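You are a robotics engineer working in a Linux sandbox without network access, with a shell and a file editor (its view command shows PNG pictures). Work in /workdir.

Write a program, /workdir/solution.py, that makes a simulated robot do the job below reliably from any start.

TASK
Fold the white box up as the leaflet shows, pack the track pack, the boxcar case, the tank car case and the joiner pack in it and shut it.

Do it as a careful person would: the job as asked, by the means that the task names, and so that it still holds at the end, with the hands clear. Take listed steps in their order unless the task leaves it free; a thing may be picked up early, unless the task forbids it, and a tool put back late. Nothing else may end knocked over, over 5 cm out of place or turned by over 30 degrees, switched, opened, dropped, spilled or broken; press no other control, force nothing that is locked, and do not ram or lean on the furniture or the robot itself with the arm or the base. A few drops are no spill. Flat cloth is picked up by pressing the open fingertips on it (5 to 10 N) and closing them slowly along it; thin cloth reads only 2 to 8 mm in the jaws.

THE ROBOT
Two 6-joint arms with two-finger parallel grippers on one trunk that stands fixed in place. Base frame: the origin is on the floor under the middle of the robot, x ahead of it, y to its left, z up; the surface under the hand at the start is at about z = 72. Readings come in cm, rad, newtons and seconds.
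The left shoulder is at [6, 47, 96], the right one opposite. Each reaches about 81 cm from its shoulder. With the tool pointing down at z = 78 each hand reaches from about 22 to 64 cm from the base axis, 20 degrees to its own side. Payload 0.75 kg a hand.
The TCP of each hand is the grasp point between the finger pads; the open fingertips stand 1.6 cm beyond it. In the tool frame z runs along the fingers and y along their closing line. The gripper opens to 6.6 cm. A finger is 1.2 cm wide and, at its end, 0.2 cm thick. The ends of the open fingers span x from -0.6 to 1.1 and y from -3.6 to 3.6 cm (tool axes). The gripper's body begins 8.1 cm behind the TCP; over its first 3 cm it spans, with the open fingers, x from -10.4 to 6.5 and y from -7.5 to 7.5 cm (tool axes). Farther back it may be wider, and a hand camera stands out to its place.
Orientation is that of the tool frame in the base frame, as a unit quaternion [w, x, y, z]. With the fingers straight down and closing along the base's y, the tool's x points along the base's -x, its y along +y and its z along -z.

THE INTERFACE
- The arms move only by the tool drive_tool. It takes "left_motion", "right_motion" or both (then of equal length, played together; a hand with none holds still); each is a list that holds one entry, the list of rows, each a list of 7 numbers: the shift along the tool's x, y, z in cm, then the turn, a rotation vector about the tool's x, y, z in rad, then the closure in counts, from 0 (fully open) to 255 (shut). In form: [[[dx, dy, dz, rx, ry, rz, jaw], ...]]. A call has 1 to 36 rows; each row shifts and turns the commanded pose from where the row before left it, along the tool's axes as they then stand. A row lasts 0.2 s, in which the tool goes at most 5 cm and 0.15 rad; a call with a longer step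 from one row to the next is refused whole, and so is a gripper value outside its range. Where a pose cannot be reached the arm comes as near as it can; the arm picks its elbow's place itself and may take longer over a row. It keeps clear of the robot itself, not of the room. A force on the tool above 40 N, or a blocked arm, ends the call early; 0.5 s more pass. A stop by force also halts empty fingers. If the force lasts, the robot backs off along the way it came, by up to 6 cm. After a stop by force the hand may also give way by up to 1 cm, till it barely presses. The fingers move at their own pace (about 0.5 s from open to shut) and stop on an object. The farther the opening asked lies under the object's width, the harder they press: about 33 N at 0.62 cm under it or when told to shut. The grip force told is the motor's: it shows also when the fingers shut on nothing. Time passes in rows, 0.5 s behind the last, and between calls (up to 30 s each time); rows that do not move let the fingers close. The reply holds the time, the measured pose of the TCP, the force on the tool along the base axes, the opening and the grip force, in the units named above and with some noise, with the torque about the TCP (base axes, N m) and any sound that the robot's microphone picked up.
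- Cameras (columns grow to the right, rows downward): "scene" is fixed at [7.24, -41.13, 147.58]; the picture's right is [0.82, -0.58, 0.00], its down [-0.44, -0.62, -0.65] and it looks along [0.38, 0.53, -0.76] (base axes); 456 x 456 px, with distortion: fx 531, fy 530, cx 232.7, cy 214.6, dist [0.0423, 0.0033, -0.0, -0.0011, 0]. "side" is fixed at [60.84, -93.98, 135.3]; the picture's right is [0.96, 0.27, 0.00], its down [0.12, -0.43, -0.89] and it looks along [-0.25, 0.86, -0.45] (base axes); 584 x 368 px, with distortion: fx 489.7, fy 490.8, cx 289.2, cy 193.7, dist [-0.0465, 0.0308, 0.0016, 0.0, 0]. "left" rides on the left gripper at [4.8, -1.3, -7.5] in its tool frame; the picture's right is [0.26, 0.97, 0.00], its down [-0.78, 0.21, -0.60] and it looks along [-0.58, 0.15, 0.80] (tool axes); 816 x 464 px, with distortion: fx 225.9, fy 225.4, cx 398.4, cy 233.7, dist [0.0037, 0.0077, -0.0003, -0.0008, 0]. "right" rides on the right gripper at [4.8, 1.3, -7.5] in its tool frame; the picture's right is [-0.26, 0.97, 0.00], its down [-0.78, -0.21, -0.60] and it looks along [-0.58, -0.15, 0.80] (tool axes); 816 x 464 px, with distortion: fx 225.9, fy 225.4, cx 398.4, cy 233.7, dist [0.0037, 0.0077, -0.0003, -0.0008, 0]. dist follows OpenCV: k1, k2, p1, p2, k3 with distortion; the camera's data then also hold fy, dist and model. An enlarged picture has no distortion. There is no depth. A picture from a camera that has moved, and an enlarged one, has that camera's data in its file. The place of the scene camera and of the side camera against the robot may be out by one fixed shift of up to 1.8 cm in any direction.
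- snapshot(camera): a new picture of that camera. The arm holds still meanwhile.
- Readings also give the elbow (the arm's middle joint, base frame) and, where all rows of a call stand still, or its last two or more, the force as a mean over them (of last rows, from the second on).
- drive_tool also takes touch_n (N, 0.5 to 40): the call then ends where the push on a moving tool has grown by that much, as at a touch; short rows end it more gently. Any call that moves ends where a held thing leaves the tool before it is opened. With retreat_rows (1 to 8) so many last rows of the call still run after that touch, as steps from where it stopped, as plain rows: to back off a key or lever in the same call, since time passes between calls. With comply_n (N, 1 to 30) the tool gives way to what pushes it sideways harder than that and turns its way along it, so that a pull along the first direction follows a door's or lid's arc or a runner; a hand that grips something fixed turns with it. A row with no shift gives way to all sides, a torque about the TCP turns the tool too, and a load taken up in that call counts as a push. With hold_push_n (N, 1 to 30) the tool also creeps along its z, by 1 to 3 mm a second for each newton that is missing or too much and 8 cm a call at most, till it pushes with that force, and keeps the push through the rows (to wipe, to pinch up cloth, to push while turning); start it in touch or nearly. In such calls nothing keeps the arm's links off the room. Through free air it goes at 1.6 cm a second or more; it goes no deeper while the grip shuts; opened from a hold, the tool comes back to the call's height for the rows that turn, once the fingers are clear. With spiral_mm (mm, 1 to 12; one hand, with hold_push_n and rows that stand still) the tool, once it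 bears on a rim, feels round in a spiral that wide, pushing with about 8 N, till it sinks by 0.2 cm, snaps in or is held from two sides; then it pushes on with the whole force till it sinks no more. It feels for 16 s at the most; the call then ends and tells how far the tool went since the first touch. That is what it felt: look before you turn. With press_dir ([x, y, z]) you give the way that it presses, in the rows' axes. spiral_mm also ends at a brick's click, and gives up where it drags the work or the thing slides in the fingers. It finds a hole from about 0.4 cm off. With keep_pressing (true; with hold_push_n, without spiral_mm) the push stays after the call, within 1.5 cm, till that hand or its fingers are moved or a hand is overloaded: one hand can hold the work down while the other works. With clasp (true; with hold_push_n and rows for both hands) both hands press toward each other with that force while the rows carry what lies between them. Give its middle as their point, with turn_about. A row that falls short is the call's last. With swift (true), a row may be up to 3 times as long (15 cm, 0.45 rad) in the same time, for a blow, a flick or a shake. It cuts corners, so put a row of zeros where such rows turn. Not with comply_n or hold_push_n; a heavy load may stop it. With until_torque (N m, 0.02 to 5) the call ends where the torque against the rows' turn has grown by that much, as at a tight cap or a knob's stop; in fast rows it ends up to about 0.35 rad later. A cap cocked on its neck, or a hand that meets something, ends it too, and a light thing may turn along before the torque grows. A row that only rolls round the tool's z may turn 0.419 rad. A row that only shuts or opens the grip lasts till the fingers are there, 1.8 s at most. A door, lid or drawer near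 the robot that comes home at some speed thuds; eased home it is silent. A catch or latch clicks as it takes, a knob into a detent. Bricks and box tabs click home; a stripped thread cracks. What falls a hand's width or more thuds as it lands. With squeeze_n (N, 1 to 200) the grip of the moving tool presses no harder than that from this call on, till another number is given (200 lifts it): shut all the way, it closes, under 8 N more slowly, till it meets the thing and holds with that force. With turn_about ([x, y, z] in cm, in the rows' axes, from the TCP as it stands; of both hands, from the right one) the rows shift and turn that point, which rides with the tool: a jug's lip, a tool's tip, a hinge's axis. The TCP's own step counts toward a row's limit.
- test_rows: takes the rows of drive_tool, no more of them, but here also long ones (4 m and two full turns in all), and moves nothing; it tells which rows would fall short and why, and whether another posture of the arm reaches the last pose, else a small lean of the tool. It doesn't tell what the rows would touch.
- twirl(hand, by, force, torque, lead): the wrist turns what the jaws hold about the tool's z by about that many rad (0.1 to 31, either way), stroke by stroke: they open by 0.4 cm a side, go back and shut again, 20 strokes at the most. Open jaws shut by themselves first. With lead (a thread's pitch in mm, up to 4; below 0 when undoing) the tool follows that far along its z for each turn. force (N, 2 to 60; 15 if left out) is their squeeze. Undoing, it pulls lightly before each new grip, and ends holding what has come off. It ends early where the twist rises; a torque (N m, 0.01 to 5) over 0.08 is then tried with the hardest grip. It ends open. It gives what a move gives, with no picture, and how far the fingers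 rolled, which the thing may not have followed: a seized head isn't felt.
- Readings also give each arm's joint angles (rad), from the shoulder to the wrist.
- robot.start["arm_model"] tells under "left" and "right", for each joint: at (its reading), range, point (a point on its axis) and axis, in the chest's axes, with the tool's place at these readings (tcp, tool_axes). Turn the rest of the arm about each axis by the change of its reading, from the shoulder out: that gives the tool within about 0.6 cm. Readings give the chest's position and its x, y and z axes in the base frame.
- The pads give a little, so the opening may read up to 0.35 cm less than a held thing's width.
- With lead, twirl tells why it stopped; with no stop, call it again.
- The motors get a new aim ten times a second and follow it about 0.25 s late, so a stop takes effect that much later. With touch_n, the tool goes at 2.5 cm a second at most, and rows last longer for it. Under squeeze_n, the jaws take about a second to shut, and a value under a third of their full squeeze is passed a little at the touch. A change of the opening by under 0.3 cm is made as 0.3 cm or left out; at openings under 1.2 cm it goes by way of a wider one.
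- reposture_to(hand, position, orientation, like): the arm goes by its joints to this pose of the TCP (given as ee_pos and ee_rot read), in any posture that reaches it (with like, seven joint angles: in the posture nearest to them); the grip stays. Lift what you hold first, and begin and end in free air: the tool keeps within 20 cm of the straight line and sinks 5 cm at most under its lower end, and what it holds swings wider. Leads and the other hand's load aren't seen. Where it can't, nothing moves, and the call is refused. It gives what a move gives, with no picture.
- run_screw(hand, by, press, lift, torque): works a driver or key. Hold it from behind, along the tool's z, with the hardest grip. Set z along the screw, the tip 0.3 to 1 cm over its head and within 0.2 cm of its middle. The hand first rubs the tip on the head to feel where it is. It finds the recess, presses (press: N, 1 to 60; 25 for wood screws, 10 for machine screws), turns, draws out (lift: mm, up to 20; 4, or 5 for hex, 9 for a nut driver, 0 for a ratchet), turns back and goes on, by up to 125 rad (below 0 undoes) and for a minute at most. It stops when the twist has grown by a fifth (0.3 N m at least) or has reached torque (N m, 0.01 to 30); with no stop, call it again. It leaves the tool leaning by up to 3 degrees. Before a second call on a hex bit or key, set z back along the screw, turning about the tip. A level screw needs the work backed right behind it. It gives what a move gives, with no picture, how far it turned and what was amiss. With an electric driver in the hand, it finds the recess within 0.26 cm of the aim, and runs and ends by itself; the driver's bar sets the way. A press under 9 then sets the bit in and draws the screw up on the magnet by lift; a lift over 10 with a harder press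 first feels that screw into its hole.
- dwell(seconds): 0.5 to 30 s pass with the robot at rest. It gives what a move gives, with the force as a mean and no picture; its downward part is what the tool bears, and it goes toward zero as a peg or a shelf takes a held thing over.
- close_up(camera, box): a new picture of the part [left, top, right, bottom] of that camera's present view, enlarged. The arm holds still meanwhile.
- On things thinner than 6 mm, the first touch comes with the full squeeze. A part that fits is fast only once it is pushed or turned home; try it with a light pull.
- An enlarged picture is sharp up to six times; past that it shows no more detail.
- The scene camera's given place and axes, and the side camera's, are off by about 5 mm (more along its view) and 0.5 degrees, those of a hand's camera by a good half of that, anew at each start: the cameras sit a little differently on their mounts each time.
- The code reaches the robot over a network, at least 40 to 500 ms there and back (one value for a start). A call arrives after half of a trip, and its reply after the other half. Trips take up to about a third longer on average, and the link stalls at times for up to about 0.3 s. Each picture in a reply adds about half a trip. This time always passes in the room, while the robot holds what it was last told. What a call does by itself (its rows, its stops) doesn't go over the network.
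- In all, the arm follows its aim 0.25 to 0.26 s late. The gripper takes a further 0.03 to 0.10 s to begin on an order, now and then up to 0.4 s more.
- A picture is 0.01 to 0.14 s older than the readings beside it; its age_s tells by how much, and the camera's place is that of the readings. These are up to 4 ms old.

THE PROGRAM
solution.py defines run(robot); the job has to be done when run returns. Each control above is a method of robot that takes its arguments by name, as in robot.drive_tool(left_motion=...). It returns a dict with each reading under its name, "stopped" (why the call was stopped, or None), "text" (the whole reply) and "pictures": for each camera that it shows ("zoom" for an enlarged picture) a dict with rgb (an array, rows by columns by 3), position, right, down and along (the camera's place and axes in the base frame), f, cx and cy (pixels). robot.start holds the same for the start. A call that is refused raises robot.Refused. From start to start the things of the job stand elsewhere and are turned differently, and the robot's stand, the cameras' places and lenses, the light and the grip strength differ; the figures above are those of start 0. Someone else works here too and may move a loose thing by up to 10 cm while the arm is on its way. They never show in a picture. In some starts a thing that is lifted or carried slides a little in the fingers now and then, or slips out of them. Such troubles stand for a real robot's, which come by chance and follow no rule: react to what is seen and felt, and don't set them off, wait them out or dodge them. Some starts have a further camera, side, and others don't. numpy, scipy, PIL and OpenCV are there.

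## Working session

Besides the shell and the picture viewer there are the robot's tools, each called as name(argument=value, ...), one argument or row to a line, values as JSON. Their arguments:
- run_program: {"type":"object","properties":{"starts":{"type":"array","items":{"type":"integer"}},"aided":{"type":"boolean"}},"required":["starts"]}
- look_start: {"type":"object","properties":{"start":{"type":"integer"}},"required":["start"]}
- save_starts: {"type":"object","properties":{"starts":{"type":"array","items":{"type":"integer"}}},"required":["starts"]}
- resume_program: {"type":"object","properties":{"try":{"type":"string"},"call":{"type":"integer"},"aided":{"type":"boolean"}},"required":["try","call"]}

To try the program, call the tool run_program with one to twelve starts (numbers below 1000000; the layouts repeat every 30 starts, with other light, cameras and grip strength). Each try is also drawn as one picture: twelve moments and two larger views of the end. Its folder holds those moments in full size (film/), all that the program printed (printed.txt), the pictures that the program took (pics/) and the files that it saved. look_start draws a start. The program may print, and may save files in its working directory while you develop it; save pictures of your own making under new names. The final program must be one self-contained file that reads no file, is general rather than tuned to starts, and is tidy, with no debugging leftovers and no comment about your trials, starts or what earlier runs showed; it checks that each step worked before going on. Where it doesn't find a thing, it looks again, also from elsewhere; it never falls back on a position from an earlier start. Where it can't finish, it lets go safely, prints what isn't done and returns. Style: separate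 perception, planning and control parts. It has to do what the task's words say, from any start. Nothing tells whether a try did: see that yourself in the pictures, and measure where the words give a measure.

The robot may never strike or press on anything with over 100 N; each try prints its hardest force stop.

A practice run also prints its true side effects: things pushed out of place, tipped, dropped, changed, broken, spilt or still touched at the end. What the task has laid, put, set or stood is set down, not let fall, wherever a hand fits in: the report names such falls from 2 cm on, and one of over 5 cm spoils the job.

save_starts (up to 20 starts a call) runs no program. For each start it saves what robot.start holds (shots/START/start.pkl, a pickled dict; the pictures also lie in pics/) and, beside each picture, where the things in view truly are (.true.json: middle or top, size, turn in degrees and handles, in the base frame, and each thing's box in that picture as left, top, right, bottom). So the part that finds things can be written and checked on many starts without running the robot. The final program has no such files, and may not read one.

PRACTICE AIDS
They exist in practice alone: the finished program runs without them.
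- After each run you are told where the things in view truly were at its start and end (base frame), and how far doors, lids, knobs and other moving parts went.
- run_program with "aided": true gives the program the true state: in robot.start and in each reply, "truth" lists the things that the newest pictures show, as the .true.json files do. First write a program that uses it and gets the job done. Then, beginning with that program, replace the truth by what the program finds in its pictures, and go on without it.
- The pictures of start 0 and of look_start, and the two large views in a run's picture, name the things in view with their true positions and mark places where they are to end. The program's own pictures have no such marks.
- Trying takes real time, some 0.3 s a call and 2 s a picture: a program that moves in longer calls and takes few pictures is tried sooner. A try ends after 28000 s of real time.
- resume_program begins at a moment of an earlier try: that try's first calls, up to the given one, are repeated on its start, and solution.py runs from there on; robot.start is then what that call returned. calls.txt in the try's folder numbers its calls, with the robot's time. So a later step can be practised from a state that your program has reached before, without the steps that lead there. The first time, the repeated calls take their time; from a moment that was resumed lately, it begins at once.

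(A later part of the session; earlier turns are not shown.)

```bash
cd /workdir && cat dev/f/e_job.py
```

```text
# ======================================================================================================================
# The job
# ======================================================================================================================


class Bench:
    """Knows where everything is, and gets hands and box to where the steps need them."""

    def __init__(self, robot):
        self.rig = Rig(robot)
        self.left, self.right = self.arms = self.rig.arms
        self.ways = Repertoire(*self.arms)
        self.box = self.room = None
        self.views, self.doubts, self.samples, self.lookouts = [], (), {}, {}
        self.attempt = 0

    def other(self, arm):
        return self.right if arm is self.left else self.left

    def travel(self, arm, goal):
        if arm.adrift and arm.p[2] > 6:
            with contextlib.suppress(Trouble):
                arm.anchor()
        arm.travel(route(self.room, self.box, arm, goal, self.other(arm).hand()))

    def park(self, arm):
        goal = dict(p=np.array([29.0, 47.0 if arm is self.left else -36.0, 25.0]), R=DOWN, w=OPEN)
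        if np.linalg.norm(arm.p - goal['p']) > 3:
            self.travel(arm, goal)

    def looks(self, arm, goals):
        views = []
        for goal in goals:
            self.travel(arm, goal)
            views.append(arm.look())
        return views

    def first_looks(self):
        views, shift = [], np.array([-3.0, 4.0, 1.0]) * (0, 1, -1)[self.attempt % 3]
        for arm in self.arms:
            arm.anchor()
        for x, ys, spins in ((36, (30, -20), (0, 0)), (40, (25, -22), (-90, 90)), (40, (42, -5), (70, -70))):
            goals = {arm: dict(q=arm.solve(np.array([x, y, 24.0]) + shift, turn(Z, spin) @ DOWN), w=OPEN)
                     for arm, y, spin in zip(self.arms, ys, spins)}
            self.rig.play(goals, STILL, STILL, step=4, swing=0.13)
            views += [arm.look() for arm in self.arms]
        self.samples = dict(zip(self.arms, views))
        return views

    def survey(self):
        """Finds the flat blank, and calibrates both arms on it. Then maps what stands around it."""
        eyes, views = [arm.eye for arm in self.arms], self.first_looks()
        box, matches = find_blank(views)
        matches = [edges for edges in matches if edges.convincing()]
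        if len(matches) < 2:
            raise Trouble('the flat box is not to be seen')
        self.box = calibrate(box, matches, eyes, (8, 3, 1, 1))
        self.map_room(views)
        for arm in self.arms:
            self.park(self.other(arm))
            for goal in self.lookouts[arm].varied(self.box, self.samples[arm], 8):
                views += self.looks(arm, [goal])
                matches += [edges for edges in [align(self.box, views[-1])] if edges.convincing()]
                self.box = calibrate(self.box, matches, eyes, (3, 1))
        for reach in (3, 2):
            matches = [Edges(self.box, view).match(reach) for view in views]
            self.box = calibrate(self.box, matches, eyes, (0.7,))
        if any(sum(edges.convincing() for edges in matches if edges.view.eye is eye) < 7 for eye in eyes):
            raise Trouble('the views of the flat box do not agree')
        self.map_room(views)
        self.views = views

    def map_room(self, views):
        for arm in self.arms:
            balance(arm.eye, self.box, views)
            arm.p, arm.R = arm.kin.forward(arm.q)
        self.room = Room(*find_table(views, self.box), find_leaflet(views, self.box))
        self.room.slabs['board'] = BOARD.find(views, 0.0)
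        for name in PACKS:
            self.spot(name, views)
        self.lookouts = {arm: Lookouts(arm, self.room) for arm in self.arms}

    def spot(self, name, views, near=None):
        """Notes where the views show the board or a pack, if they show it clearly."""
        rests = self.room.slabs['board'], Slab((18.2, 16.9, FLOOR), place=self.box.place)
        slab = find_pack(name, views, rests, near) if name in PACKS else BOARD.find(views, 0.0)
        if slab.clearness > 0.3:
            self.room.slabs[name] = slab
        return slab.clearness > 0.3

    def seek(self, names, views=()):
        """Finds things in the views, or else looks where they were last seen, then further and further around."""
        slabs, middle = self.room.slabs, (self.box.place + 42 * X) / 2
        for looked, spread in enumerate((3, 12, 24, 24, 0)):
            if not (names := [name for name in names if not (views and self.spot(name, views))]):
                return
            if not spread:
                raise Trouble(f'the {names[0]} is not to be seen')
            places = [slabs[name].place if name in slabs and looked < 2 else middle for name in names]
            cells = around(2 * Z, (spread, spread, 0), (spread / 2, spread / 2, 1))
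            points = np.concatenate([cells + place * [1, 1, 0] for place in places])
            arm = self.left if (points[:, 1].mean() > 8) != (looked == 3) else self.right
            self.park(self.other(arm))
            goals = self.lookouts[arm].over(points, self.box, self.samples[arm], self.other(arm).hand(), 2 + looked)
            views = self.looks(arm, goals)

    def expect(self, angles, *doubts):
        """Notes the angles that a move should leave, and the creases (dicts of name to range) to look at after it."""
        self.box, self.doubts = self.box.but(angles), doubts

    def observe(self, arm):
        """Looks at the box till its place and the creases in doubt are known."""
        names, views, spots = [name for ranges in self.doubts for name in ranges], [], []
        for looked in range(3):
            goals = self.lookouts[arm].telling(self.box, names, self.samples[arm], self.other(arm).hand(), spots)
            views, spots = views + self.looks(arm, goals), spots + [goal['p'] for goal in goals]
            for wide in False, True:
                box = track(self.box, views, self.doubts, wide)
                evidence = Evidence(box, views)
                lenient = looked == 2 and self.attempt >= 2
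                known = not any(map(evidence.denies, names)) if lenient else all(map(evidence.confirms, names))
                if known and evidence.share() > 0.6 - 0.05 * looked:
                    self.box, self.views, self.doubts = box, views, ()
                    return
        raise Trouble('the box does not look as expected')

    def approach(self, arm, goal):
        """Goes to a pose above the work, and makes sure that the box is still where it was seen."""
        self.travel(arm, goal)
        seen = self.box
        if likeness(seen, arm.look()) > 0.37:
            return
        self.observe(arm)
        if np.abs((self.box.place - seen.place) * [1, 1, 0.3]).max() > 0.6:
            raise Trouble('the box is no longer where it was')
        self.travel(arm, goal)

    def arrange(self, ways, wishes=(), near=None):
        """Moves the box, if need be, to where one of the ways is easy. Gives the best way."""
        for moves in range(4):
            choosy = self.attempt >= 2 and not moves
            if near is None and not choosy and self.room.standing(ways, self.box) > FAIR / (1 + 2 * moves):
                break
            place = self.room.site(self.box, ways, self.ways.movers(self.box), wishes, near, 0.1 if choosy else 0.4)
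            if np.allclose(place, self.box.place):
                break
            self.shift(place)
            near = None
        return self.room.choose(ways, self.box)

    def shift(self, place):
        start, ends = self.box, np.array([self.box.place, place])
        way = max(self.ways.movers(start), key=lambda way: self.room.fitness(way, start, ends).min())
        path = [start.moved(ends[0] + (ends[1] - ends[0]) * t) for t in steps(0, 1, 0.25)]
        gap = min(self.room.slabs['board'].outside(border(box)).min() for box in [start, *path])
        self.park(self.other(way.arm))
        if isinstance(way, Drag):
            self.drag(way, path, gap < 0.2)
        else:
            self.pinch(way)
            self.box = path[-1]
            way.arm.go(*[way.pose(box, 3.4) for box in path], STILL, STILL, step=1.5, swing=0.06)
            way.arm.settle()
            way.arm.let_go(4.5)
        self.observe(way.arm)
        if gap < 1:
            self.seek(['board'], self.views if gap > 0.2 else ())
            self.seek(self.room.unpacked())

    def drag(self, way, path, pinned):
        """Drags the flat blank. If the board lies on it, the other hand holds the board."""
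        arm, other = way.arm, self.other(way.arm)
        self.approach(arm, way.pose(self.box, 6))
        arm.land(way.pose(self.box), 10)
        if pinned:
            hold = self.room.hold(self.ways.holds(other, self.room.slabs['board']), self.box)
            self.travel(other, hold.pose(6))
            other.land(hold.pose(), 14)
        self.box = path[-1]
        arm.go(*map(way.pose, path), STILL, step=1.2)
        arm.go(dict(way.pose(self.box, 2), F=0 * Z))
        if pinned:
            other.go(dict(F=0 * Z), hold.pose(6))
            self.park(other)

    def pinch(self, way):
        arm = way.arm
        self.approach(arm, dict(backed(way.pose(self.box), 4.2), w=3.0))
        arm.settle()
        arm.go(way.pose(self.box), step=1)
        arm.go(dict(w=0), STILL, squeeze_n=200)

    def withdraw(self):
        """Opens the jaws a little and draws both hands back from whatever they are at."""
        for arm in self.arms:
            for distance in (7, 4, 2):
                with contextlib.suppress(Trouble):
                    if arm.p[2] < 20:
                        arm.let_go(distance, min(OPEN, max(arm.width, 1) + 1))
                    break

    def look_afresh(self):
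        """After trouble: hands off, and nothing is taken for granted about the box's place and its loose flaps."""
        self.withdraw()
        if self.views:
            self.doubts = [ranges if len(ranges) > 1 else {name: FLAPS[name] for name in ranges}
                           for ranges in self.doubts]
            self.park(self.right)
            self.observe(self.left)


class Creasing(Bench):
    """Bends up the flaps whose creases lie on the table."""

    GAP = 0.55

    @staticmethod
    def springback(angle):
        """Where a crease comes to rest after it was bent this far."""
        return max(0.0, 0.58 * (angle - 12))

    @staticmethod
    def stance(way):
        """How far the outer fingertip stands beyond the flat flap's edge, and the tool's roll."""
        p, R = way.arm.pose()
        return way.out @ (p - way.crease) + way.arm.width / 2 - way.length, np.degrees(np.arcsin(R[:, 2] @ way.out))

    def catch(self, way, lean=-1.3):
        """Stands the open jaws astride a flat flap and closes them on its edge; gives the roll that they end at."""
        arm, p = way.arm, way.crease + way.out * (way.length + self.GAP - OPEN / 2)
        arm.go(dict(p=p + 0.8 * Z, R=way.tool(-3), w=OPEN), STILL, STILL)
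        arm.settle()
        for landing in range(3):
            arm.go(dict(p=p, F=-12 * Z), step=0.5)
            gap = self.stance(way)[0]
            if abs(gap - self.GAP) < 0.25 or landing == 2:
                break
            p = p + way.out * (self.GAP - gap)
            arm.go(dict(F=0 * Z), dict(p=p + 0.5 * Z), STILL)
        arm.go(dict(R=way.tool(lean)), STILL)
        arm.bear(22, 28)
        roll, error = lean, lean - self.stance(way)[1]
        if abs(error) > 0.25:
            roll += 1.3 * error
            arm.go(dict(R=way.tool(roll)), STILL)
        sweep = [dict(R=way.tool(roll + 0.3 * k), p=p - way.out * gap / 2 * min(1, k / 4)) for k in range(1, 7)]
        arm.go(*[goal for move in [dict(w=way.length - 0.4), *sweep] for goal in (move, STILL)], squeeze_n=6)
        return roll + 1.8

    def lift_edge(self, way):
        """Raises a flat flap by the friction on its edge, to leave it a little bent. Tells if the edge held."""
        arm, roll = way.arm, self.catch(way)
        w = arm.width
        inside, held = w / 2 - way.out @ (arm.p - way.crease), w > way.length + 0.05
        for top, squeeze in (2.5, 6), (5, 9), (8, 11), (13, 12), (20, 12):
            if held:
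                arm.go(*[way.pose(inside, t, w) for t in steps(roll, top, 1.5)], squeeze_n=squeeze)
                arm.bear(14, 31)
                roll, held = top, arm.width > way.length - 0.2
        w = max(arm.width, way.length)
        arm.go(dict(F=0.7 * arm.F), *[way.pose(inside, t, w) for t in steps(roll, min(roll, 7), 5)],
               *way.release(inside, min(roll, 6), w + 0.5))
        return roll > 13

    def rock(self, way, rest, limit, hold):
        """Rolls the hand over its inner fingertip, which bends a flap on; from half way up, shuts it to `limit`."""
        arm, length = way.arm, way.length
        inside, start = min(OPEN - 0.45 - length * cosd(rest), length - 0.45), min(2.0, rest - 5)
        height = length * sind(rest - start) - inside * sind(start)

        def lead(roll):
            """The flap's angle against the line between the fingertips."""
            sine = min(1, (height + inside * sind(roll)) / length, sind(rest + (90 - rest) * roll / 46))
            return np.degrees(np.arcsin(sine))

        def span(roll):
            return inside * cosd(roll) + length * cosd(lead(roll))

        def gripping(roll):
            return dict(way.pose(inside, roll, span(roll)), w=span(roll) - np.interp(lead(roll), [45, 65], [0.9, 0.1]))

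        tilt = max([10] + [roll for roll in range(10, 47) if roll + lead(roll) <= limit])
        top = tilt + lead(tilt)
        arm.go(dict(way.pose(inside, start, OPEN, 0.6), w=OPEN), STILL, STILL, step=2)
        arm.settle(tolerance=0.12)
        arm.go(dict(way.pose(inside, start, OPEN), F=-14 * Z), step=0.5)
        arm.bear(18, 26)
        arm.go(dict(gripping(start), w=span(start)), gripping(start), STILL, STILL, squeeze_n=9)
        arm.go(*map(gripping, steps(start, tilt, 3.5)))
        if hold and rest > 45:
            narrowest = inside * (cosd(tilt) - sind(tilt) * np.tan(np.radians(limit - 90 - tilt)))
            folds = [dict(way.pose(inside, tilt, w), w=w) for w in steps(span(tilt), max(0.3, narrowest), 0.35)]
            arm.bear(10, 28)
            arm.go(*folds, STILL, STILL, squeeze_n=200)
            self.rig.wait(hold)
            arm.go(*folds[::-2])
            top = limit
        back = [roll for roll in steps(tilt, start, 5) if roll + lead(roll) > self.springback(top) + 12] or [tilt]
        arm.go(dict(F=0.5 * arm.F), *map(gripping, back), *way.release(inside, back[-1], span(back[-1]) + 0.7))
        return self.springback(top)

    def unhand(self, way):
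        """After a stop, frees the jaws from a flap without pulling at it."""
        arm, roll = way.arm, self.stance(way)[1]
        inner = arm.pose()[0] - turn(way.axis, roll) @ way.out * arm.width / 2
        inside, z = way.out @ (way.crease - inner), max(inner[2], 0) + 0.25
        opening = [dict(way.pose(inside, roll, w, z), w=w) for w in steps(arm.width, OPEN, 0.5)]
< truncated lines 308-386 >
...clicks >= 2 or self.attempt >= 3)

    def fold_front(self):
        if self.latched():
            return
        shut = {'front wall': 90, 'wall top': 90, 'inner wall': 90}
        end = self.room.site(self.box.but(shut), self.ways.curls(False), self.ways.movers(self.box))
        pinch = self.room.choose(self.ways.curls(False), self.box.moved(end)).pinch
        self.arrange(self.ways.curls(True, [pinch]), near=end)
        way = self.room.choose(self.ways.curls(False, [pinch]), self.box.moved(end))
        self.park(self.right)
        self.pinch(pinch)
        start = self.box
        self.left.go(pinch.pose(start, roll=way.TILT), STILL, STILL, step=1, swing=0.05)
        self.left.settle()
        self.travel(self.right, way.pose(start, way.UNDER[0]))
        self.right.settle()
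        self.right.go(way.pose(start, way.UNDER[1]), STILL, STILL, step=0.7)
        self.right.settle()
        path = [(start.moved(start.place + (end - start.place) * key[0]), key) for key in way.RISE + way.OVER]
        self.box = start.moved(end)
        self.expect(shut, {'front wall': (0, 105)}, {'wall top': (0, 105), 'inner wall': (0, 105)})
        self.rig.play(*[{self.left: pinch.pose(box), self.right: way.pose(box, key)} for box, key in path],
                      STILL, STILL, step=0.7, swing=0.06)
        self.latch(way, self.box)
        if self.rig.clicks >= 2:
            self.expect({}, {'front wall': (30, 105)})
        self.right.let_go(9)
        self.left.let_go(5)
        self.park(self.right)
        self.observe(self.left)
        if not self.latched():
            raise Trouble('the front wall did not latch')

    def is_raised(self):
        """Whether the lid stands steeply enough not to weigh the empty box over."""
        return self.box['back wall'] + self.box['lid'] > 41 - 2 * self.attempt

    def raise_back(self):
        """Bends the back wall up, and the lid a little. The wall stays half open for the packing."""
        if self.is_raised():
            return
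        way, (left, right) = self.arrange(self.ways.scoops(), [self.ways.shuts()]), self.arms
        self.park(left)
        self.approach(right, dict(way.clamp(self.box, z=7.5), w=2.5))
        box = self.box
        right.settle()
        right.go(way.clamp(box), step=1)
        right.settle()
        right.go(dict(w=0), STILL, squeeze_n=200)
        self.travel(left, way.behind(box))
        left.settle()
        right.go(way.clamp(box, way.PITCH), STILL, STILL, swing=0.05)
        left.go(dict(p=box.at(0, 26.5, 4.5)), step=1.5)
        self.expect({'back wall': 37, 'lid': 8}, {'back wall': (0, 70), 'lid': (-5, 35)})
        self.rig.play(*[{left: way.push(box, wall, 0), right: way.clamp(box, way.PITCH * share)}
                        for wall, share in ((20, 1), (30, 1), (40, 0.5), (50, 0))], step=1.5)
        rise = [way.push(box, min(90, angle), max(0, angle - 90)) for angle in steps(50, 115, 5)]
        left.go(*rise, step=1.5)
        self.rig.wait(10)
        left.go(*rise[::-1], *[way.push(box, wall, 0) for wall in steps(55, 20, 5)], way.behind(box), step=1.5)
        right.let_go(6)
        self.park(right)
        self.observe(left)
        if not self.is_raised():
            raise Trouble('the back wall does not stay up')


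class Packing(Bench):
    """Lays the packs side by side into the open box."""

    def __init__(self, robot):
        super().__init__(robot)
        self.tries, self.spots = collections.Counter(), {name: spot[:2] for name, spot in PLAN.items()}

    def grasps(self, name):
        """Of the ways to stow a pack that can take it from where it lies, the easiest one for each grasp."""
        ways, room = self.ways.stows(name, self.room.slabs[name], self.spots[name]), self.room.holding(self.box)
        for way in ways:
            way.limit = room.access(way)[0]
            if way.pack.base == FLOOR:
                way.limit = min(way.limit, 3 * room.finger_room(way, self.box))
        ways.sort(key=lambda way: way.limit)
        return list({(way.arm, way.lean, way.flip): way for way in ways if way.limit > 0.3}.values())

    def puts(self, name):
        """The ways in which a pack is easy to set down in the box, wherever it lies."""
        ways = [way for way in self.ways.stows(name, self.room.slabs[name], self.spots[name]) if not way.roll]
        for way in ways:
            way.limit = self.room.fitness(way, self.box)
        return [way for way in ways if way.limit > 0.5]

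    def hover(self, way, goal):
        """Goes to a pose above a pack, and takes the pack's place from there."""
        self.park(self.other(way.arm))
        self.travel(way.arm, goal)
        before = way.pack.place
        if not self.spot(way.name, [way.arm.look()], before):
            raise Trouble(f'the {way.name} is no longer where it was')
        way.pack = self.room.slabs[way.name]
        if np.abs((way.pack.place - before) * [1, 1, 0.15]).max() > 1.5:
            raise Trouble(f'the {way.name} has moved')

    def rake(self, way, end):
        self.hover(way, dict(way.pose(5), w=OPEN))
        way.arm.land(way.pose(), 8)
        self.room.slabs[way.name] = end
        way.arm.go(dict(p=way.arm.p + (end.place - way.pack.place) * [1, 1, 0]), STILL, step=1)
        way.arm.go(dict(F=0 * Z), dict(p=way.arm.p + 3 * Z))

    @staticmethod
    def holds(way):
        return np.abs(way.arm.width + 0.15 - way.pack.size).min() < 0.5

    def bring(self, way, put):
        """Carries the pack in the jaws up, across and down to a little above where it is to go."""
        arm, high = way.arm, dict(p=np.r_[way.arm.p[:2], way.CARRY + 1])
        for goals in [high, dict(q=arm.solve(put['p'] + way.CARRY * Z, put['R']))], [dict(p=put['p'] + 7 * Z)]:
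            if not self.holds(way):
                raise Trouble(f'the {way.name} is not in the jaws')
            arm.go(*goals, STILL, step=2.5)
        arm.settle()

    @staticmethod
    def set_down(arm, put):
        arm.go(dict(p=put['p'] + 0.6 * Z), STILL, step=1.2)
        arm.settle()
        arm.go(dict(p=put['p'] - 0.1 * Z), STILL, step=0.4)
        arm.go(*[dict(w=arm.width + play) for play in (0, 0.35, 0.7)], STILL)
        arm.go(dict(p=put['p'] - 3 * put['R'][:, 2]), dict(p=put['p'] - 3 * put['R'][:, 2] + 6 * Z), STILL, step=2)

    def carry(self, way, end):
        """Takes a pack and sets it down to lie as `end`. After any trouble on the way, it is put back."""
        arm, put = way.arm, way.put(self.box) if end.base == FLOOR else way.take(0, end)
        self.hover(way, way.take(6))
        for z in 2.5, 0.3:
            arm.go(way.take(z), STILL, step=1.2)
            arm.settle()
        arm.go(way.take(), dict(w=0), STILL, STILL, squeeze_n=22)
        try:
            arm.go(dict(p=arm.p + 1.5 * Z), STILL)
            self.bring(way, put)
            if end.base == FLOOR and likeness(self.box, arm.look()) < 0.36 - 0.06 * self.tries[way.name, 'stow']:
                raise Trouble('the box is no longer where it was')
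            self.set_down(arm, put)
        except Trouble:
            if arm.w == 0 and self.holds(way):
                self.bring(way, way.take())
                self.set_down(arm, way.take())
            raise
        self.room.slabs[way.name] = end

    def stow(self, way):
        self.carry(way, way.laid(self.box))
        view = way.arm.look()
        self.observe(way.arm)
        self.views.append(view)

    def options(self, name):
        """The ways to get on with a pack, the more roundabout ones later: their kind, their rating and the deed."""
        pack, grasps, room = self.room.slabs[name], self.grasps(name), self.room.holding(self.box)
        for way in sorted(grasps, key=lambda way: -self.room.fitness(way, self.box))[:1]:
            yield 'stow', self.room.fitness(way, self.box), functools.partial(self.stow, way)
        if pack.base == FLOOR:
            return
        puts, rakes = self.puts(name), self.ways.rakes(name, pack)
        if grasps and puts:
            rating, *move = room.relaying(grasps, puts)
            yield 'relay', rating, functools.partial(self.carry, *move)
        for share, stows in (0.8, puts), (0.4, self.ways.stows(name, pack, (0, 0))[::3]):
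            rating, *move = room.raking(rakes, stows)
            yield 'rake', share * rating, functools.partial(self.rake, *move)

    def advance(self, names):
        """Takes the first good option for these packs, or else the best. Tells if there was any."""
        options = []
        for name, (kind, rating, deed) in ((name, option) for name in names for option in self.options(name)):
            options.append((rating * 0.75 ** self.tries[name, kind], (name, kind), deed))
            if options[-1][0] > 0.7:
                break
        rating, key, deed = max(options, key=lambda option: option[0], default=(0, None, None))
        if rating > 0:
            self.tries[key] += 1
            deed()
        return rating > 0

    def correct(self):
        """Lays a pack anew that is in the way of the lid or of the packs still to come. Tells if there was one."""
        packed = self.room.packed()
        cramped = layout(packed, self.box)[1] < 0.5
        for name in sorted(packed, key=lambda name: -stray(name, packed[name], self.box)):
            amiss = leeway(*footprint(packed[name], self.box)) < -0.1
            if (amiss or cramped and stray(name, packed[name], self.box) > 0.8) and self.tries[name, 'stow'] < 4:
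                self.spots = layout({other: pack for other, pack in packed.items() if other != name}, self.box)[0]
                if self.advance([name]):
                    return True
        return False

    def fill(self):
        """Stows pack after pack, till all of them are seen to lie in the box."""
        if not self.room.packed():
            wishes = [self.grasps(name) for name in PACKS if name in self.room.slabs]
            self.arrange(self.ways.shuts(), wishes, self.box.place)
        for _ in range(20):
            self.seek(list(self.room.packed()), self.views)
            self.seek(self.room.unpacked())
            if self.correct():
                continue
            self.spots, gap = layout(self.room.packed(), self.box)
            if not self.spots:
                return
            if gap < 0:
                raise Trouble('there is no room left in the box')
            if not self.advance(list(self.spots)):
                raise Trouble('no hand can reach the packs')
        raise Trouble('the packs do not get into place')


class Shutting(Bench):
    """Shuts the lid, with its wings and its tuck flap inside."""

    def lower_lid(self, way, box):
        left = self.left
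        self.travel(left, way.behind(box))
        walls = [min(20, box['back wall'] - 12), *steps(20, 90, 5)]
        left.go(*[way.push(box, wall, 0) for wall in walls], STILL, step=1.5)
        left.go(*[way.push(box, 90, lid) for lid in steps(0, 48, 4)], STILL, step=1.5)
        left.go(*[way.push(box, 90, lid) for lid in steps(48, 74, 4)], STILL, step=1)
        left.go(way.astride(box, -8, 0), STILL, step=0.8)
        left.go(way.astride(box, -8, 6.55), STILL, step=0.4)
        left.go(way.astride(box, -20, 6.55), way.astride(box, -30, 6.55), swing=0.05)
        left.go(way.hinge(box), STILL, STILL, step=0.4)
        left.settle()

    def tuck_in(self, way, box):
        left, right = self.arms
        touch = way.vee(box, 20, box['lid flap'])
        right.go(way.stop(box, -12.5, 5.5), way.stop(box, -13.5, 10), backed(touch, 3.5), backed(touch, 1.5),
                 STILL, STILL)
        right.settle()
        right.go(touch, STILL, step=0.5)
        for gape, tuck in (20, 72), (20, 90), (19, 110), (15, 110), (11.5, 106):
            right.go(way.vee(box, gape, tuck), STILL, STILL, step=0.3)
            right.settle()
        right.go(way.press(box, 20, 4.6), way.press(box, 15, 6.5), STILL, step=0.5, swing=0.06)
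        right.go(way.press(box, 15, 6.5, 2.2), dict(F=-5 * Z), STILL, STILL, step=0.4)
        self.rig.wait(10)
        left.go(dict(p=left.p - 5 * left.R[:, 2]), step=0.7)
        right.go(dict(F=0 * Z), dict(p=right.p + 3 * Z), step=0.4)

    def is_shut(self):
        return self.box['back wall'] + self.box['lid'] > 174

    def shut(self):
        if self.is_shut():
            return
        way = self.arrange(self.ways.shuts())
        self.park(self.left)
        self.approach(self.right, way.stop(self.box, -12.5, 7.5))
        box = self.box
        self.right.go(way.stop(box, -10.5, 4.5), STILL)
        self.right.settle()
        self.right.go(way.stop(box), step=0.7)
        self.right.settle()
        self.expect({'back wall': 60, 'lid': 40}, {'back wall': (30, 90), 'lid': (5, 100)})
        self.lower_lid(way, box)
        self.tuck_in(way, box)
        self.expect({'back wall': 88, 'lid': 93}, *self.doubts)
        self.park(self.right)
        self.observe(self.left)
        if not self.is_shut():
            raise Trouble('the lid does not stay shut')


class Job(Folding, Packing, Shutting):
    def agenda(self):
        flap = functools.partial(functools.partial, self.raise_flap)
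        return {'find the box': self.survey,
                'raise the right side wall': flap('right side', 83, 152, 10, ['left side']),
                'raise the left side wall': flap('left side', 83, 152, 10),
                'fold the ears in': self.fold_ears,
                'latch the front wall': self.fold_front,
                'fold the right wing': flap('right lid wing', 92, 165, 8, ['left lid wing', 'lid flap']),
                'fold the left wing': flap('left lid wing', 92, 165, 8, ['lid flap']),
                'fold the tuck flap': flap('lid flap', 42, 104),
                'raise the back wall': self.raise_back,
                'pack the box': self.fill,
                'shut the lid': self.shut}

    def achieve(self, name, step):
        """Tries a step till it has worked, with a fresh look after any trouble. Tells if it has."""
        for attempt in range(9):
            self.attempt = attempt
            try:
                if attempt:
                    self.look_afresh()
                step()
                return True
            except (Trouble, ValueError) as trouble:
                print(f'Trying to {name}: {trouble}')
        return False

    def work(self):
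        """Does the steps in their order and clears the hands. Gives the names of the steps that are left undone."""
        agenda = self.agenda()
        undone = list(itertools.dropwhile(lambda name: self.achieve(name, agenda[name]), agenda))
        self.withdraw()
        for arm in self.arms if self.views else ():
            with contextlib.suppress(Trouble):
                self.park(arm)
        return undone


def run(robot):
    undone = Job(robot).work()
    print('Not done: ' + ', '.join(undone) if undone else 'The box is folded, packed and shut.')
```

```bash
cd /workdir && sed -n 350,462p dev/f/c_planning.py
```

```text
    """Spots for the packs that are not in the box yet, near to the planned ones, and the least gap that they leave."""
    names = [name for name in PACKS if name not in packed]
    middles, halves = np.array([planned(name) for name in names]).reshape(-1, 2, 2).swapaxes(0, 1)
    spots, chance = middles, np.random.default_rng(0)
    for spread in 5, 3, 1.5, 0.8, 0.4, 0.2, 0.1:
        tries = np.r_[[spots], spots + spread * chance.normal(size=(20000, *spots.shape))]
        others, gaps = [footprint(pack, box) for pack in packed.values()], [np.full(len(tries), EASY)]
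        for middle, half in zip(np.swapaxes(tries, 0, 1), halves):
            gaps += [leeway(middle, half), *((np.abs(middle - m) - half - h).max(-1) for m, h in others)]
            others.append((middle, half))
        strain = np.maximum(1.1 - np.array(gaps), 0)
        best = np.argmin((strain ** 2).sum(0) + 0.02 * np.linalg.norm(tries - middles, axis=2).sum(1))
        spots = tries[best]
    return dict(zip(names, spots)), np.array(gaps)[:, best].min()


class Room:
    """What stands around the work: the table's edge, the wall, the leaflet, the board, the packs and the robot's deck."""

    def __init__(self, edge, wall, leaflet):
        self.edge, self.wall, self.leaflet, self.slabs = edge, wall, Box(*leaflet), {}

    def packed(self):
        return {name: slab for name, slab in self.slabs.items() if slab.base == FLOOR}

    def unpacked(self):
        return [name for name in PACKS if name not in self.packed()]

    def gaps(self, points, ignore=()):
        """Roughly how far each point is from the nearest of these things, but for the packs in the box."""
        x, y, z = np.moveaxis(points, -1, 0)
        a, b, _ = np.moveaxis(self.leaflet.local(points), -1, 0)
        deck = np.maximum(x - 18, z - 11.7)
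        gaps = [np.where((z < 5.8) & (x > 9), np.maximum(deck, 1), deck), self.wall - y,
                np.maximum(np.maximum(0.45 * z - 0.9 * a, np.abs(b) - 21), z - 26.5)]
        gaps += [np.maximum(slab.outside(points), 2 * (z - slab.top))
                 for name, slab in self.slabs.items() if name not in ignore and slab.base != FLOOR]
        return np.min(gaps, 0)

    def ease(self, arm, p, R, w, ignore=()):
        """How much room an arm has in each of a stack of poses: cm, or tenths of a rad at its joints. And the joints."""
        q = arm.kin.inverse(p, R)
        ease = np.minimum(10 * arm.kin.margin(q), EASY)
        fine = ease > -0.5
        points = p[fine][:, None] + hand_points(w) @ np.swapaxes(R[fine], 1, 2)
        footing = np.where(points[..., 2] < 0.5, points[..., 0] - self.edge, EASY)
        ease[fine] = np.minimum(ease[fine], np.minimum(self.gaps(points, ignore), footing).min(1, initial=EASY))
        return ease, q

    def rate(self, way, places, paths, ignore=()):
        """How well a way would do with the frame of its paths at each of these places."""
        ratings = np.full(len(places), EASY if way.cost < EASY else -1)
        spins = Rotation.from_euler('z', places[:, 2:], degrees=True).as_matrix()
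        for arm, goals in paths:
            last = np.full((len(places), 6), np.nan)
            for goal in goals:
                live = np.flatnonzero(ratings > -0.5)
                p = spins[live] @ goal['p'] + places[live] * [1, 1, 0]
                ease, q = self.ease(arm, p, spins[live] @ goal['R'], goal['w'], ignore)
                ratings[live] = np.minimum(ratings[live], np.where((np.abs(q - last[live]) > 2.3).any(1), -1, ease))
                last[live] = q
        return np.minimum(np.where(ratings > 0, ratings * (1 - way.cost / EASY), ratings - way.cost), way.limit)

    def fitness(self, way, box, places=None):
        """How well a way would do with the box at each of these places, or where it is."""
        ratings = self.rate(way, box.place[None] if places is None else places, way.poses(box.moved((0, 0, 0))))
        return ratings[0] if places is None else ratings

    def holding(self, box):
        """This room with the open box among the things that stand in it."""
        room = copy.copy(self)
        room.slabs = {**self.slabs, 'box': Slab((18.6, 17.2, 5.3), place=box.place),
                      'lid': Slab((18, 18, 17), place=box.at(0, 19) + box['yaw'] * Z)}
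        return room

    def access(self, way, moves=np.zeros((1, 3))):
        """How well a way can get at its pack, after each of these shifts and turns of it."""
        middle = way.pack.place * [1, 1, 0]
        goals = [{**goal, 'p': goal['p'] - middle} for goal in way.reaches()]
        ignore = self.slabs if way.pack.base == FLOOR else ['board', way.name]
        return self.rate(way, middle + moves, [(way.arm, goals)], ignore)

    def finger_room(self, way, box):
        """How far the open fingers keep from the walls and from the other packs, as they take a pack in the box."""
        goal = way.take()
        points = goal['p'] + hand_points(goal['w']) @ goal['R'].T
        points = points[points[:, 2] < 5.3]
        gaps = [pack.outside(points[points[:, 2] < pack.top]).min()
                for name, pack in self.packed().items() if name != way.name]
        return min([leeway(box.local(points)[:, :2], 0).min() + 0.6, *gaps])

    def gains(self, stows, moves):
        """How well the best of the stows could take its pack after each move, less a little for the move's length."""
        ratings = np.max([self.access(stow, moves) for stow in stows], 0, initial=-1)
        return np.minimum(ratings, 1.5) - np.linalg.norm(moves[:, :2], axis=1) / 40

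    def relaying(self, grasps, stows):
        """How well a pack can be laid elsewhere for one of the stows to take it, by which grasp, and the pack there."""
        name, pack = grasps[0].name, grasps[0].pack
        places = grid(np.arange(22, 64, 1.5), np.arange(-24, 26, 1.5), [0])
        places = around(pack.place[2] * Z, (0, 0, 180), (1, 1, 22.5))[:, None] + places
        places = places.reshape(-1, 3)
        rims = placed(pack.rim()[::3], places) * [1, 1, 0]
        beside = self.slabs['board'].outside(rims)
        on_board = beside.max(1) < -0.8
        on_table = (beside.min(1) > 1.5) & (rims[..., 0].min(1) > self.edge + 2)
        fine = np.flatnonzero((on_board | on_table) & (self.gaps(rims, [name, 'board']).min(1) > 2))
        gains = self.gains(stows, places[fine] - pack.place)
        fine, gains = fine[gains > 0], gains[gains > 0]
        if not len(fine):
            return 0.0, None, None
        merit = np.minimum(gains, [self.access(grasp, places[fine] - pack.place) for grasp in grasps])
        way, best = np.unravel_index((merit + 0.1 * gains).argmax(), merit.shape)
```

```bash
cd /workdir && sed -n 300,390p dev/f/e_job.py; cat dev/f/d_control.py
```

```text
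        return self.springback(top)

    def unhand(self, way):
        """After a stop, frees the jaws from a flap without pulling at it."""
        arm, roll = way.arm, self.stance(way)[1]
        inner = arm.pose()[0] - turn(way.axis, roll) @ way.out * arm.width / 2
        inside, z = way.out @ (way.crease - inner), max(inner[2], 0) + 0.25
        opening = [dict(way.pose(inside, roll, w, z), w=w) for w in steps(arm.width, OPEN, 0.5)]
        arm.go(dict(way.pose(inside, roll, arm.width, z), F=0 * Z), *opening, way.pose(inside, 2, OPEN, z),
               way.pose(inside, 2, OPEN, z + 2))

    def raise_flap(self, name, least, limit, hold=0, then=()):
        """Bends a flap again and again, till it stays up at `least` or more. The flaps in `then` come next."""
        for _ in range(14):
            rest = self.box[name]
            if rest >= least:
                return
            way = self.arrange(self.ways.straddles(name), [self.ways.straddles(later) for later in then])
            self.park(self.other(way.arm))
            self.approach(way.arm, dict(way.aim(self.box).pose(1, 0, OPEN, 7), w=OPEN))
            way.aim(self.box)
            self.expect({}, {name: FLAPS[name]})
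            try:
                if rest < 4.5:
                    expected = 6 * any(self.lift_edge(way) for _ in range(2))
                else:
                    expected = self.rock(way, rest, limit + (least + 5 - rest) * (rest > 78), hold)
            except Trouble:
                self.unhand(way)
                raise
            ears = [{ear: (-45, 12)} for ear in PANELS if PANELS[ear][0] == name and expected > 70]
            self.expect({name: expected}, {name: (max(-3, rest - 15), expected + 24)}, *ears)
            self.observe(way.arm)
        raise Trouble(f'the {name} does not stay up')


class Folding(Creasing):
    """The leaflet's steps up to the open box."""

    def twist(self, way, top):
        """Swings an ear to `top` and keeps it there a while, with the box pinned to the table."""
        arm, pin, rest = way.arm, way.pin, self.box[way.name]
        self.approach(arm, dict(way.pose(self.box, rest, 7.5), w=3.0))
        box = self.box
        arm.settle()
        arm.go(way.pose(box, rest), step=1)
        self.travel(pin.arm, lifted(pin.pose(box), 1.5))
        pin.arm.settle()
        pin.arm.go(dict(pin.pose(box), F=-10 * Z), step=0.7)
        self.expect({way.name: 90}, {way.name: FLAPS[way.name]})
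        arm.go(dict(w=0), STILL, squeeze_n=200)
        arm.go(*[way.pose(box, angle) for angle in steps(rest, top, 7.5)], STILL, STILL, swing=0.14)
        self.rig.wait(4)
        arm.go(*[way.pose(box, angle) for angle in steps(top, 92, 7.5)], dict(w=2.5), STILL, way.pose(box, 92, 7.5),
               swing=0.14)
        pin.arm.go(dict(F=0 * Z), lifted(pin.pose(box), 5))
        self.park(pin.arm)

    def fold_ears(self):
        ears = [self.ways.twists(side, end) for side in (1, -1) for end in (-1, 1)]
        for k, ways in enumerate(ears):
            tries = 0
            while not 85 - self.attempt < (rest := self.box[ways[0].name]) < 99 + self.attempt:
                if (tries := tries + 1) > 3:
                    raise Trouble(f'the {ways[0].name} does not stay in')
                self.park(self.right)
                way = self.arrange(ways, ears[k + 1:k + 3])
                self.twist(way, 80 if rest > 95 else 154 + 4 * tries)
                self.observe(way.arm)

    def latch(self, way, box):
        """Squeezes the doubled wall and drags its inner half down, till both tabs have clicked into their slots."""
        arm = way.arm
        arm.settle(3)
        for w, z in (1.8, 1.6), (1.3, 1.3), (0.95, 1.0), (0.6, 0.7):
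            arm.go(way.jaws(box, w, z), STILL, STILL, step=0.3)
        arm.go(dict(w=0), STILL, STILL)
        for squeeze in 12, 20, 200, 12, 20, 200:
            arm.go(dict(w=1.0), STILL, way.jaws(box, 1.0, 2.0), STILL, STILL, step=0.5)
            arm.go(dict(w=0), STILL, STILL, squeeze_n=squeeze)
            arm.go(dict(p=arm.p - Z, F=-15 * Z), STILL, STILL, dict(F=0 * Z), step=0.3)
            if self.rig.clicks >= 2:
                return

    def latched(self):
        """Whether the front wall stands, and its tabs were heard or it has been pressed home time and again."""
        return self.box['front wall'] > 80 and (self.rig.clicks >= 2 or self.attempt >= 3)

    def fold_front(self):
        if self.latched():
            return
# ======================================================================================================================
# Control
# ======================================================================================================================

FRICTION = np.array([4.5, 10, 7, 3, 3, 5]) * 1e-3
STIFFNESS = np.array([80.0, 270, 240, 30, 80, 20])
STILL = {}


class Arm:
    """Moves one hand through goals, making up for joint offsets, sag, friction and give.

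    A goal is a dict with any of: p and R (pose) or q (joint angles), w (opening), F (force to exert).
    """

    def __init__(self, rig, name):
        self.rig, self.name = rig, name
        self.nominal = Kinematics(rig.reply['arm_model'][name], np.round(rig.reply['chest position']) - TABLE)
        self.eye = Eye(self.nominal, rig.reply['pictures'][name], *self.reading())
        self.w, self.adrift = OPEN, True
        self.sync()

    @property
    def kin(self):
        return self.eye.kin

    def reading(self):
        R = Rotation.from_quat(np.roll(self.rig.reply[self.name + '_ee_rot'], -1)).as_matrix()
        return np.array(self.rig.reply[self.name + '_ee_pos']) - TABLE + TIP * R[:, 2], R

    def joints(self):
        return self.nominal.inverse(*self.reading())

    def pose(self):
        return self.kin.forward(self.joints())

    @property
    def width(self):
        return self.rig.reply[self.name + '_grip_width']

    def sync(self):
        """Takes the measured pose as the one aimed at, as the robot does after a stop."""
        self.q, self.command = self.joints(), self.reading()
        self.p, self.R = self.pose()
        self.F, self.lead, self.bias = np.zeros(3), np.zeros(6), np.zeros(6)

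    def anchor(self):
        """Rises a little with an absolute command, from which the rows' steps count."""
        self.sync()
        q = self.solve(self.p + Z, self.R)
        tip, R = self.aim(q, self.F)
        self.rig.call('reposture_to', hand=self.name, position=(tip - TIP * R[:, 2] + TABLE).tolist(),
                      orientation=np.roll(Rotation.from_matrix(R).as_quat(), 1).tolist(),
                      like=list(self.rig.reply[self.name + '_joint angles']))
        self.q, self.p, self.command, self.adrift = q, self.p + Z, (tip, R), False

    def solve(self, p, R):
        q = self.kin.inverse(p, R)
        if self.kin.margin(q) < -0.03:
            raise Trouble(f'the {self.name} hand cannot reach {np.round(p, 1)}')
        return q

    def aim(self, q, force):
        """The pose to command so that the joints truly come to `q` while the fingertips exert `force`."""
        p, R, points, axes = self.kin.chain(q)
        upper, fore, hand = unit(points[2] - points[1]), unit(points[3] - points[2]), R[:, 2]
        levers = np.array([0 * hand, 18 * upper + 6 * fore + 3 * hand, 11 * fore + hand, 7 * hand, 6 * hand, 0 * hand])
        sag = (np.cross(levers, -Z) * axes).sum(1) * 1e-3
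        give = np.cross(axes, p - points) @ force / 100 / STIFFNESS
        return self.nominal.forward(q - sag + give + self.lead + self.bias)

    def row_count(self, goal, step, swing):
        if 'q' in goal:
            change = np.abs(goal['q'] - self.q)
            return max(change[:3].sum() * 60 / step, change[3:].sum() / swing / 1.5)
        return max(np.linalg.norm(goal.get('p', self.p) - self.p) / step,
                   np.linalg.norm(rotvec(self.R.T @ goal.get('R', self.R))) / swing,
                   np.linalg.norm(goal.get('F', self.F) - self.F) / 10)

    def aims(self, goal, count):
        """The commanded poses and openings that lead to a goal in `count` even steps."""
        p, R = self.kin.forward(goal['q']) if 'q' in goal else (goal.get('p', self.p), goal.get('R', self.R))
        w, force, twist = goal.get('w', self.w), goal.get('F', self.F), rotvec(self.R.T @ R)
        start, aims = self.q, []
        for t in np.arange(1, count + 1) / count:
            if 'q' in goal:
                q = start + (goal['q'] - start) * t
            else:
                q = self.solve(self.p + (p - self.p) * t, self.R @ rotation(twist * t))
            if np.abs(q - self.q).max() > 1:
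                raise Trouble(f'the {self.name} wrist would have to flip')
            self.lead, self.q = np.clip(self.lead + 3 * (q - self.q), -FRICTION, FRICTION), q
            aims.append((*self.aim(q, self.F + (force - self.F) * t), self.w + (w - self.w) * t))
        self.p, self.R, self.w, self.F = p, R, w, force
        return aims

    def encode(self, aims):
        rows = []
        for p, R, w in aims:
            (p0, R0), self.command = self.command, (p, R)
            shift = R0.T @ (p - TIP * R[:, 2] - p0 + TIP * R0[:, 2])
            rows.append(np.r_[shift, rotvec(R0.T @ R), np.clip(255 * (1 - w / OPEN), 0, 255)].tolist())
        return [rows]

    def go(self, *goals, **options):
        self.rig.play(*[{self: goal} for goal in goals], **options)

    def settle(self, rounds=2, tolerance=0.1):
        """Works off what the joints' friction has left of the way."""
        for _ in range(rounds):
            if np.linalg.norm(self.pose()[0] - self.p) < tolerance:
                return
            error = self.q - self.joints()
            lead = np.sign(error) * FRICTION
            off = np.abs(error) > 1e-3 * np.array([1, 1, 1, 2, 2, 4])
            gain = np.where(np.abs(lead - self.lead) < 0.5 * FRICTION, 0.9, 0.4)
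            self.bias, self.lead = self.bias + off * gain * error, np.where(off, lead, self.lead)
            self.go(STILL)

    def bear(self, low, high):
        """Changes the downward push, if it has to, so that it reads between `low` and `high`."""
        felt = self.rig.reply[self.name + '_force'][2]
        if not low <= felt <= high:
            self.go(dict(F=self.F + (felt - np.clip(felt, low + 2, high - 2)) * Z))

    def land(self, goal, push):
        """Comes down on something and presses on it."""
        self.go(lifted(goal, 1.4), STILL)
        self.settle()
        self.go(dict(goal, F=-push * Z), step=0.7)

    def let_go(self, distance, w=2.5):
        self.go(dict(w=w), STILL, dict(p=self.p - distance * self.R[:, 2], F=0 * Z), step=1.5)

    def travel(self, goals):
        self.bias = np.zeros(6)
        self.go(*goals, STILL, STILL, step=4, swing=0.13)

    def hand(self):
        return self.p + hand_points(self.w) @ self.R.T

    def look(self):
        return View(self.rig.call('snapshot', camera=self.name)['pictures'][self.name], self.eye, self.width)


class Rig:
    """Both arms, and the line to the robot."""

    def __init__(self, robot):
        self.robot, self.reply = robot, robot.start
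        self.left, self.right = self.arms = Arm(self, 'left'), Arm(self, 'right')
        self.clicks = 0

    def call(self, name, **arguments):
        try:
            reply = getattr(self.robot, name)(**arguments)
        except self.robot.Refused as refusal:
            raise Trouble(str(refusal)) from None
        if 't' in reply:
            self.reply = reply
            self.clicks += ''.join(re.findall('heard.*', reply['text'])).count('click')
        return reply

    def wait(self, seconds):
        self.call('dwell', seconds=seconds)

    def play(self, *stages, step=3.0, swing=0.1, **options):
        """Plays stages, each a dict of arm to goal, with at most `step` cm and `swing` rad a row."""
        aims = {arm: [] for arm in self.arms if any(arm in stage for stage in stages)}
        before = {arm: dict(vars(arm)) for arm in aims}
        try:
            for stage in stages:
                count = max(1, *(int(np.ceil(arm.row_count(stage.get(arm, STILL), step, swing) - 1e-6)) for arm in aims))
                for arm in aims:
                    aims[arm] += arm.aims(stage.get(arm, STILL), count)
        except Trouble:
            for arm in aims:
                vars(arm).update(before[arm])
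            raise
        self.send(aims, options)

    def send(self, aims, options):
        while any(aims.values()):
            aims = self.split(aims)
            reply = self.call('drive_tool', **{arm.name + '_motion': arm.encode(aims[arm][:36]) for arm in aims},
                              **options)
            done = 36
            if reply['stopped'] and 'left the tool' in reply['stopped']:
                done = min(int(re.search(r'row (\d+)', reply['stopped'])[1]), max(map(len, aims.values())) - 1)
                for arm in self.arms:
                    arm.command = arm.reading()
            elif reply['stopped'] or 'out of reach' in reply['text']:
                for arm in self.arms:
                    arm.sync()
                    arm.adrift = True
                raise Trouble(reply['stopped'] or 'a pose was out of reach')
            aims = {arm: rest[done:] for arm, rest in aims.items()}

    @staticmethod
    def split(aims):
        """Cuts steps that are too long for one row."""
        rows, last = {arm: [] for arm in aims}, {arm: arm.command for arm in aims}
        for targets in zip(*aims.values()):
            moves = {arm: (p - last[arm][0], rotvec(last[arm][1].T @ R), w) for arm, (p, R, w) in zip(aims, targets)}
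            count = 1 + int(max(max(np.linalg.norm(d) / 4.6, np.linalg.norm(r) / 0.145) for d, r, _ in moves.values()))
            for arm, (shift, twist, w) in moves.items():
                p, R = last[arm]
                rows[arm] += [(p + shift * t, R @ rotation(twist * t), w) for t in np.arange(1, count + 1) / count]
                last[arm] = rows[arm][-1][:2]
        return rows
```

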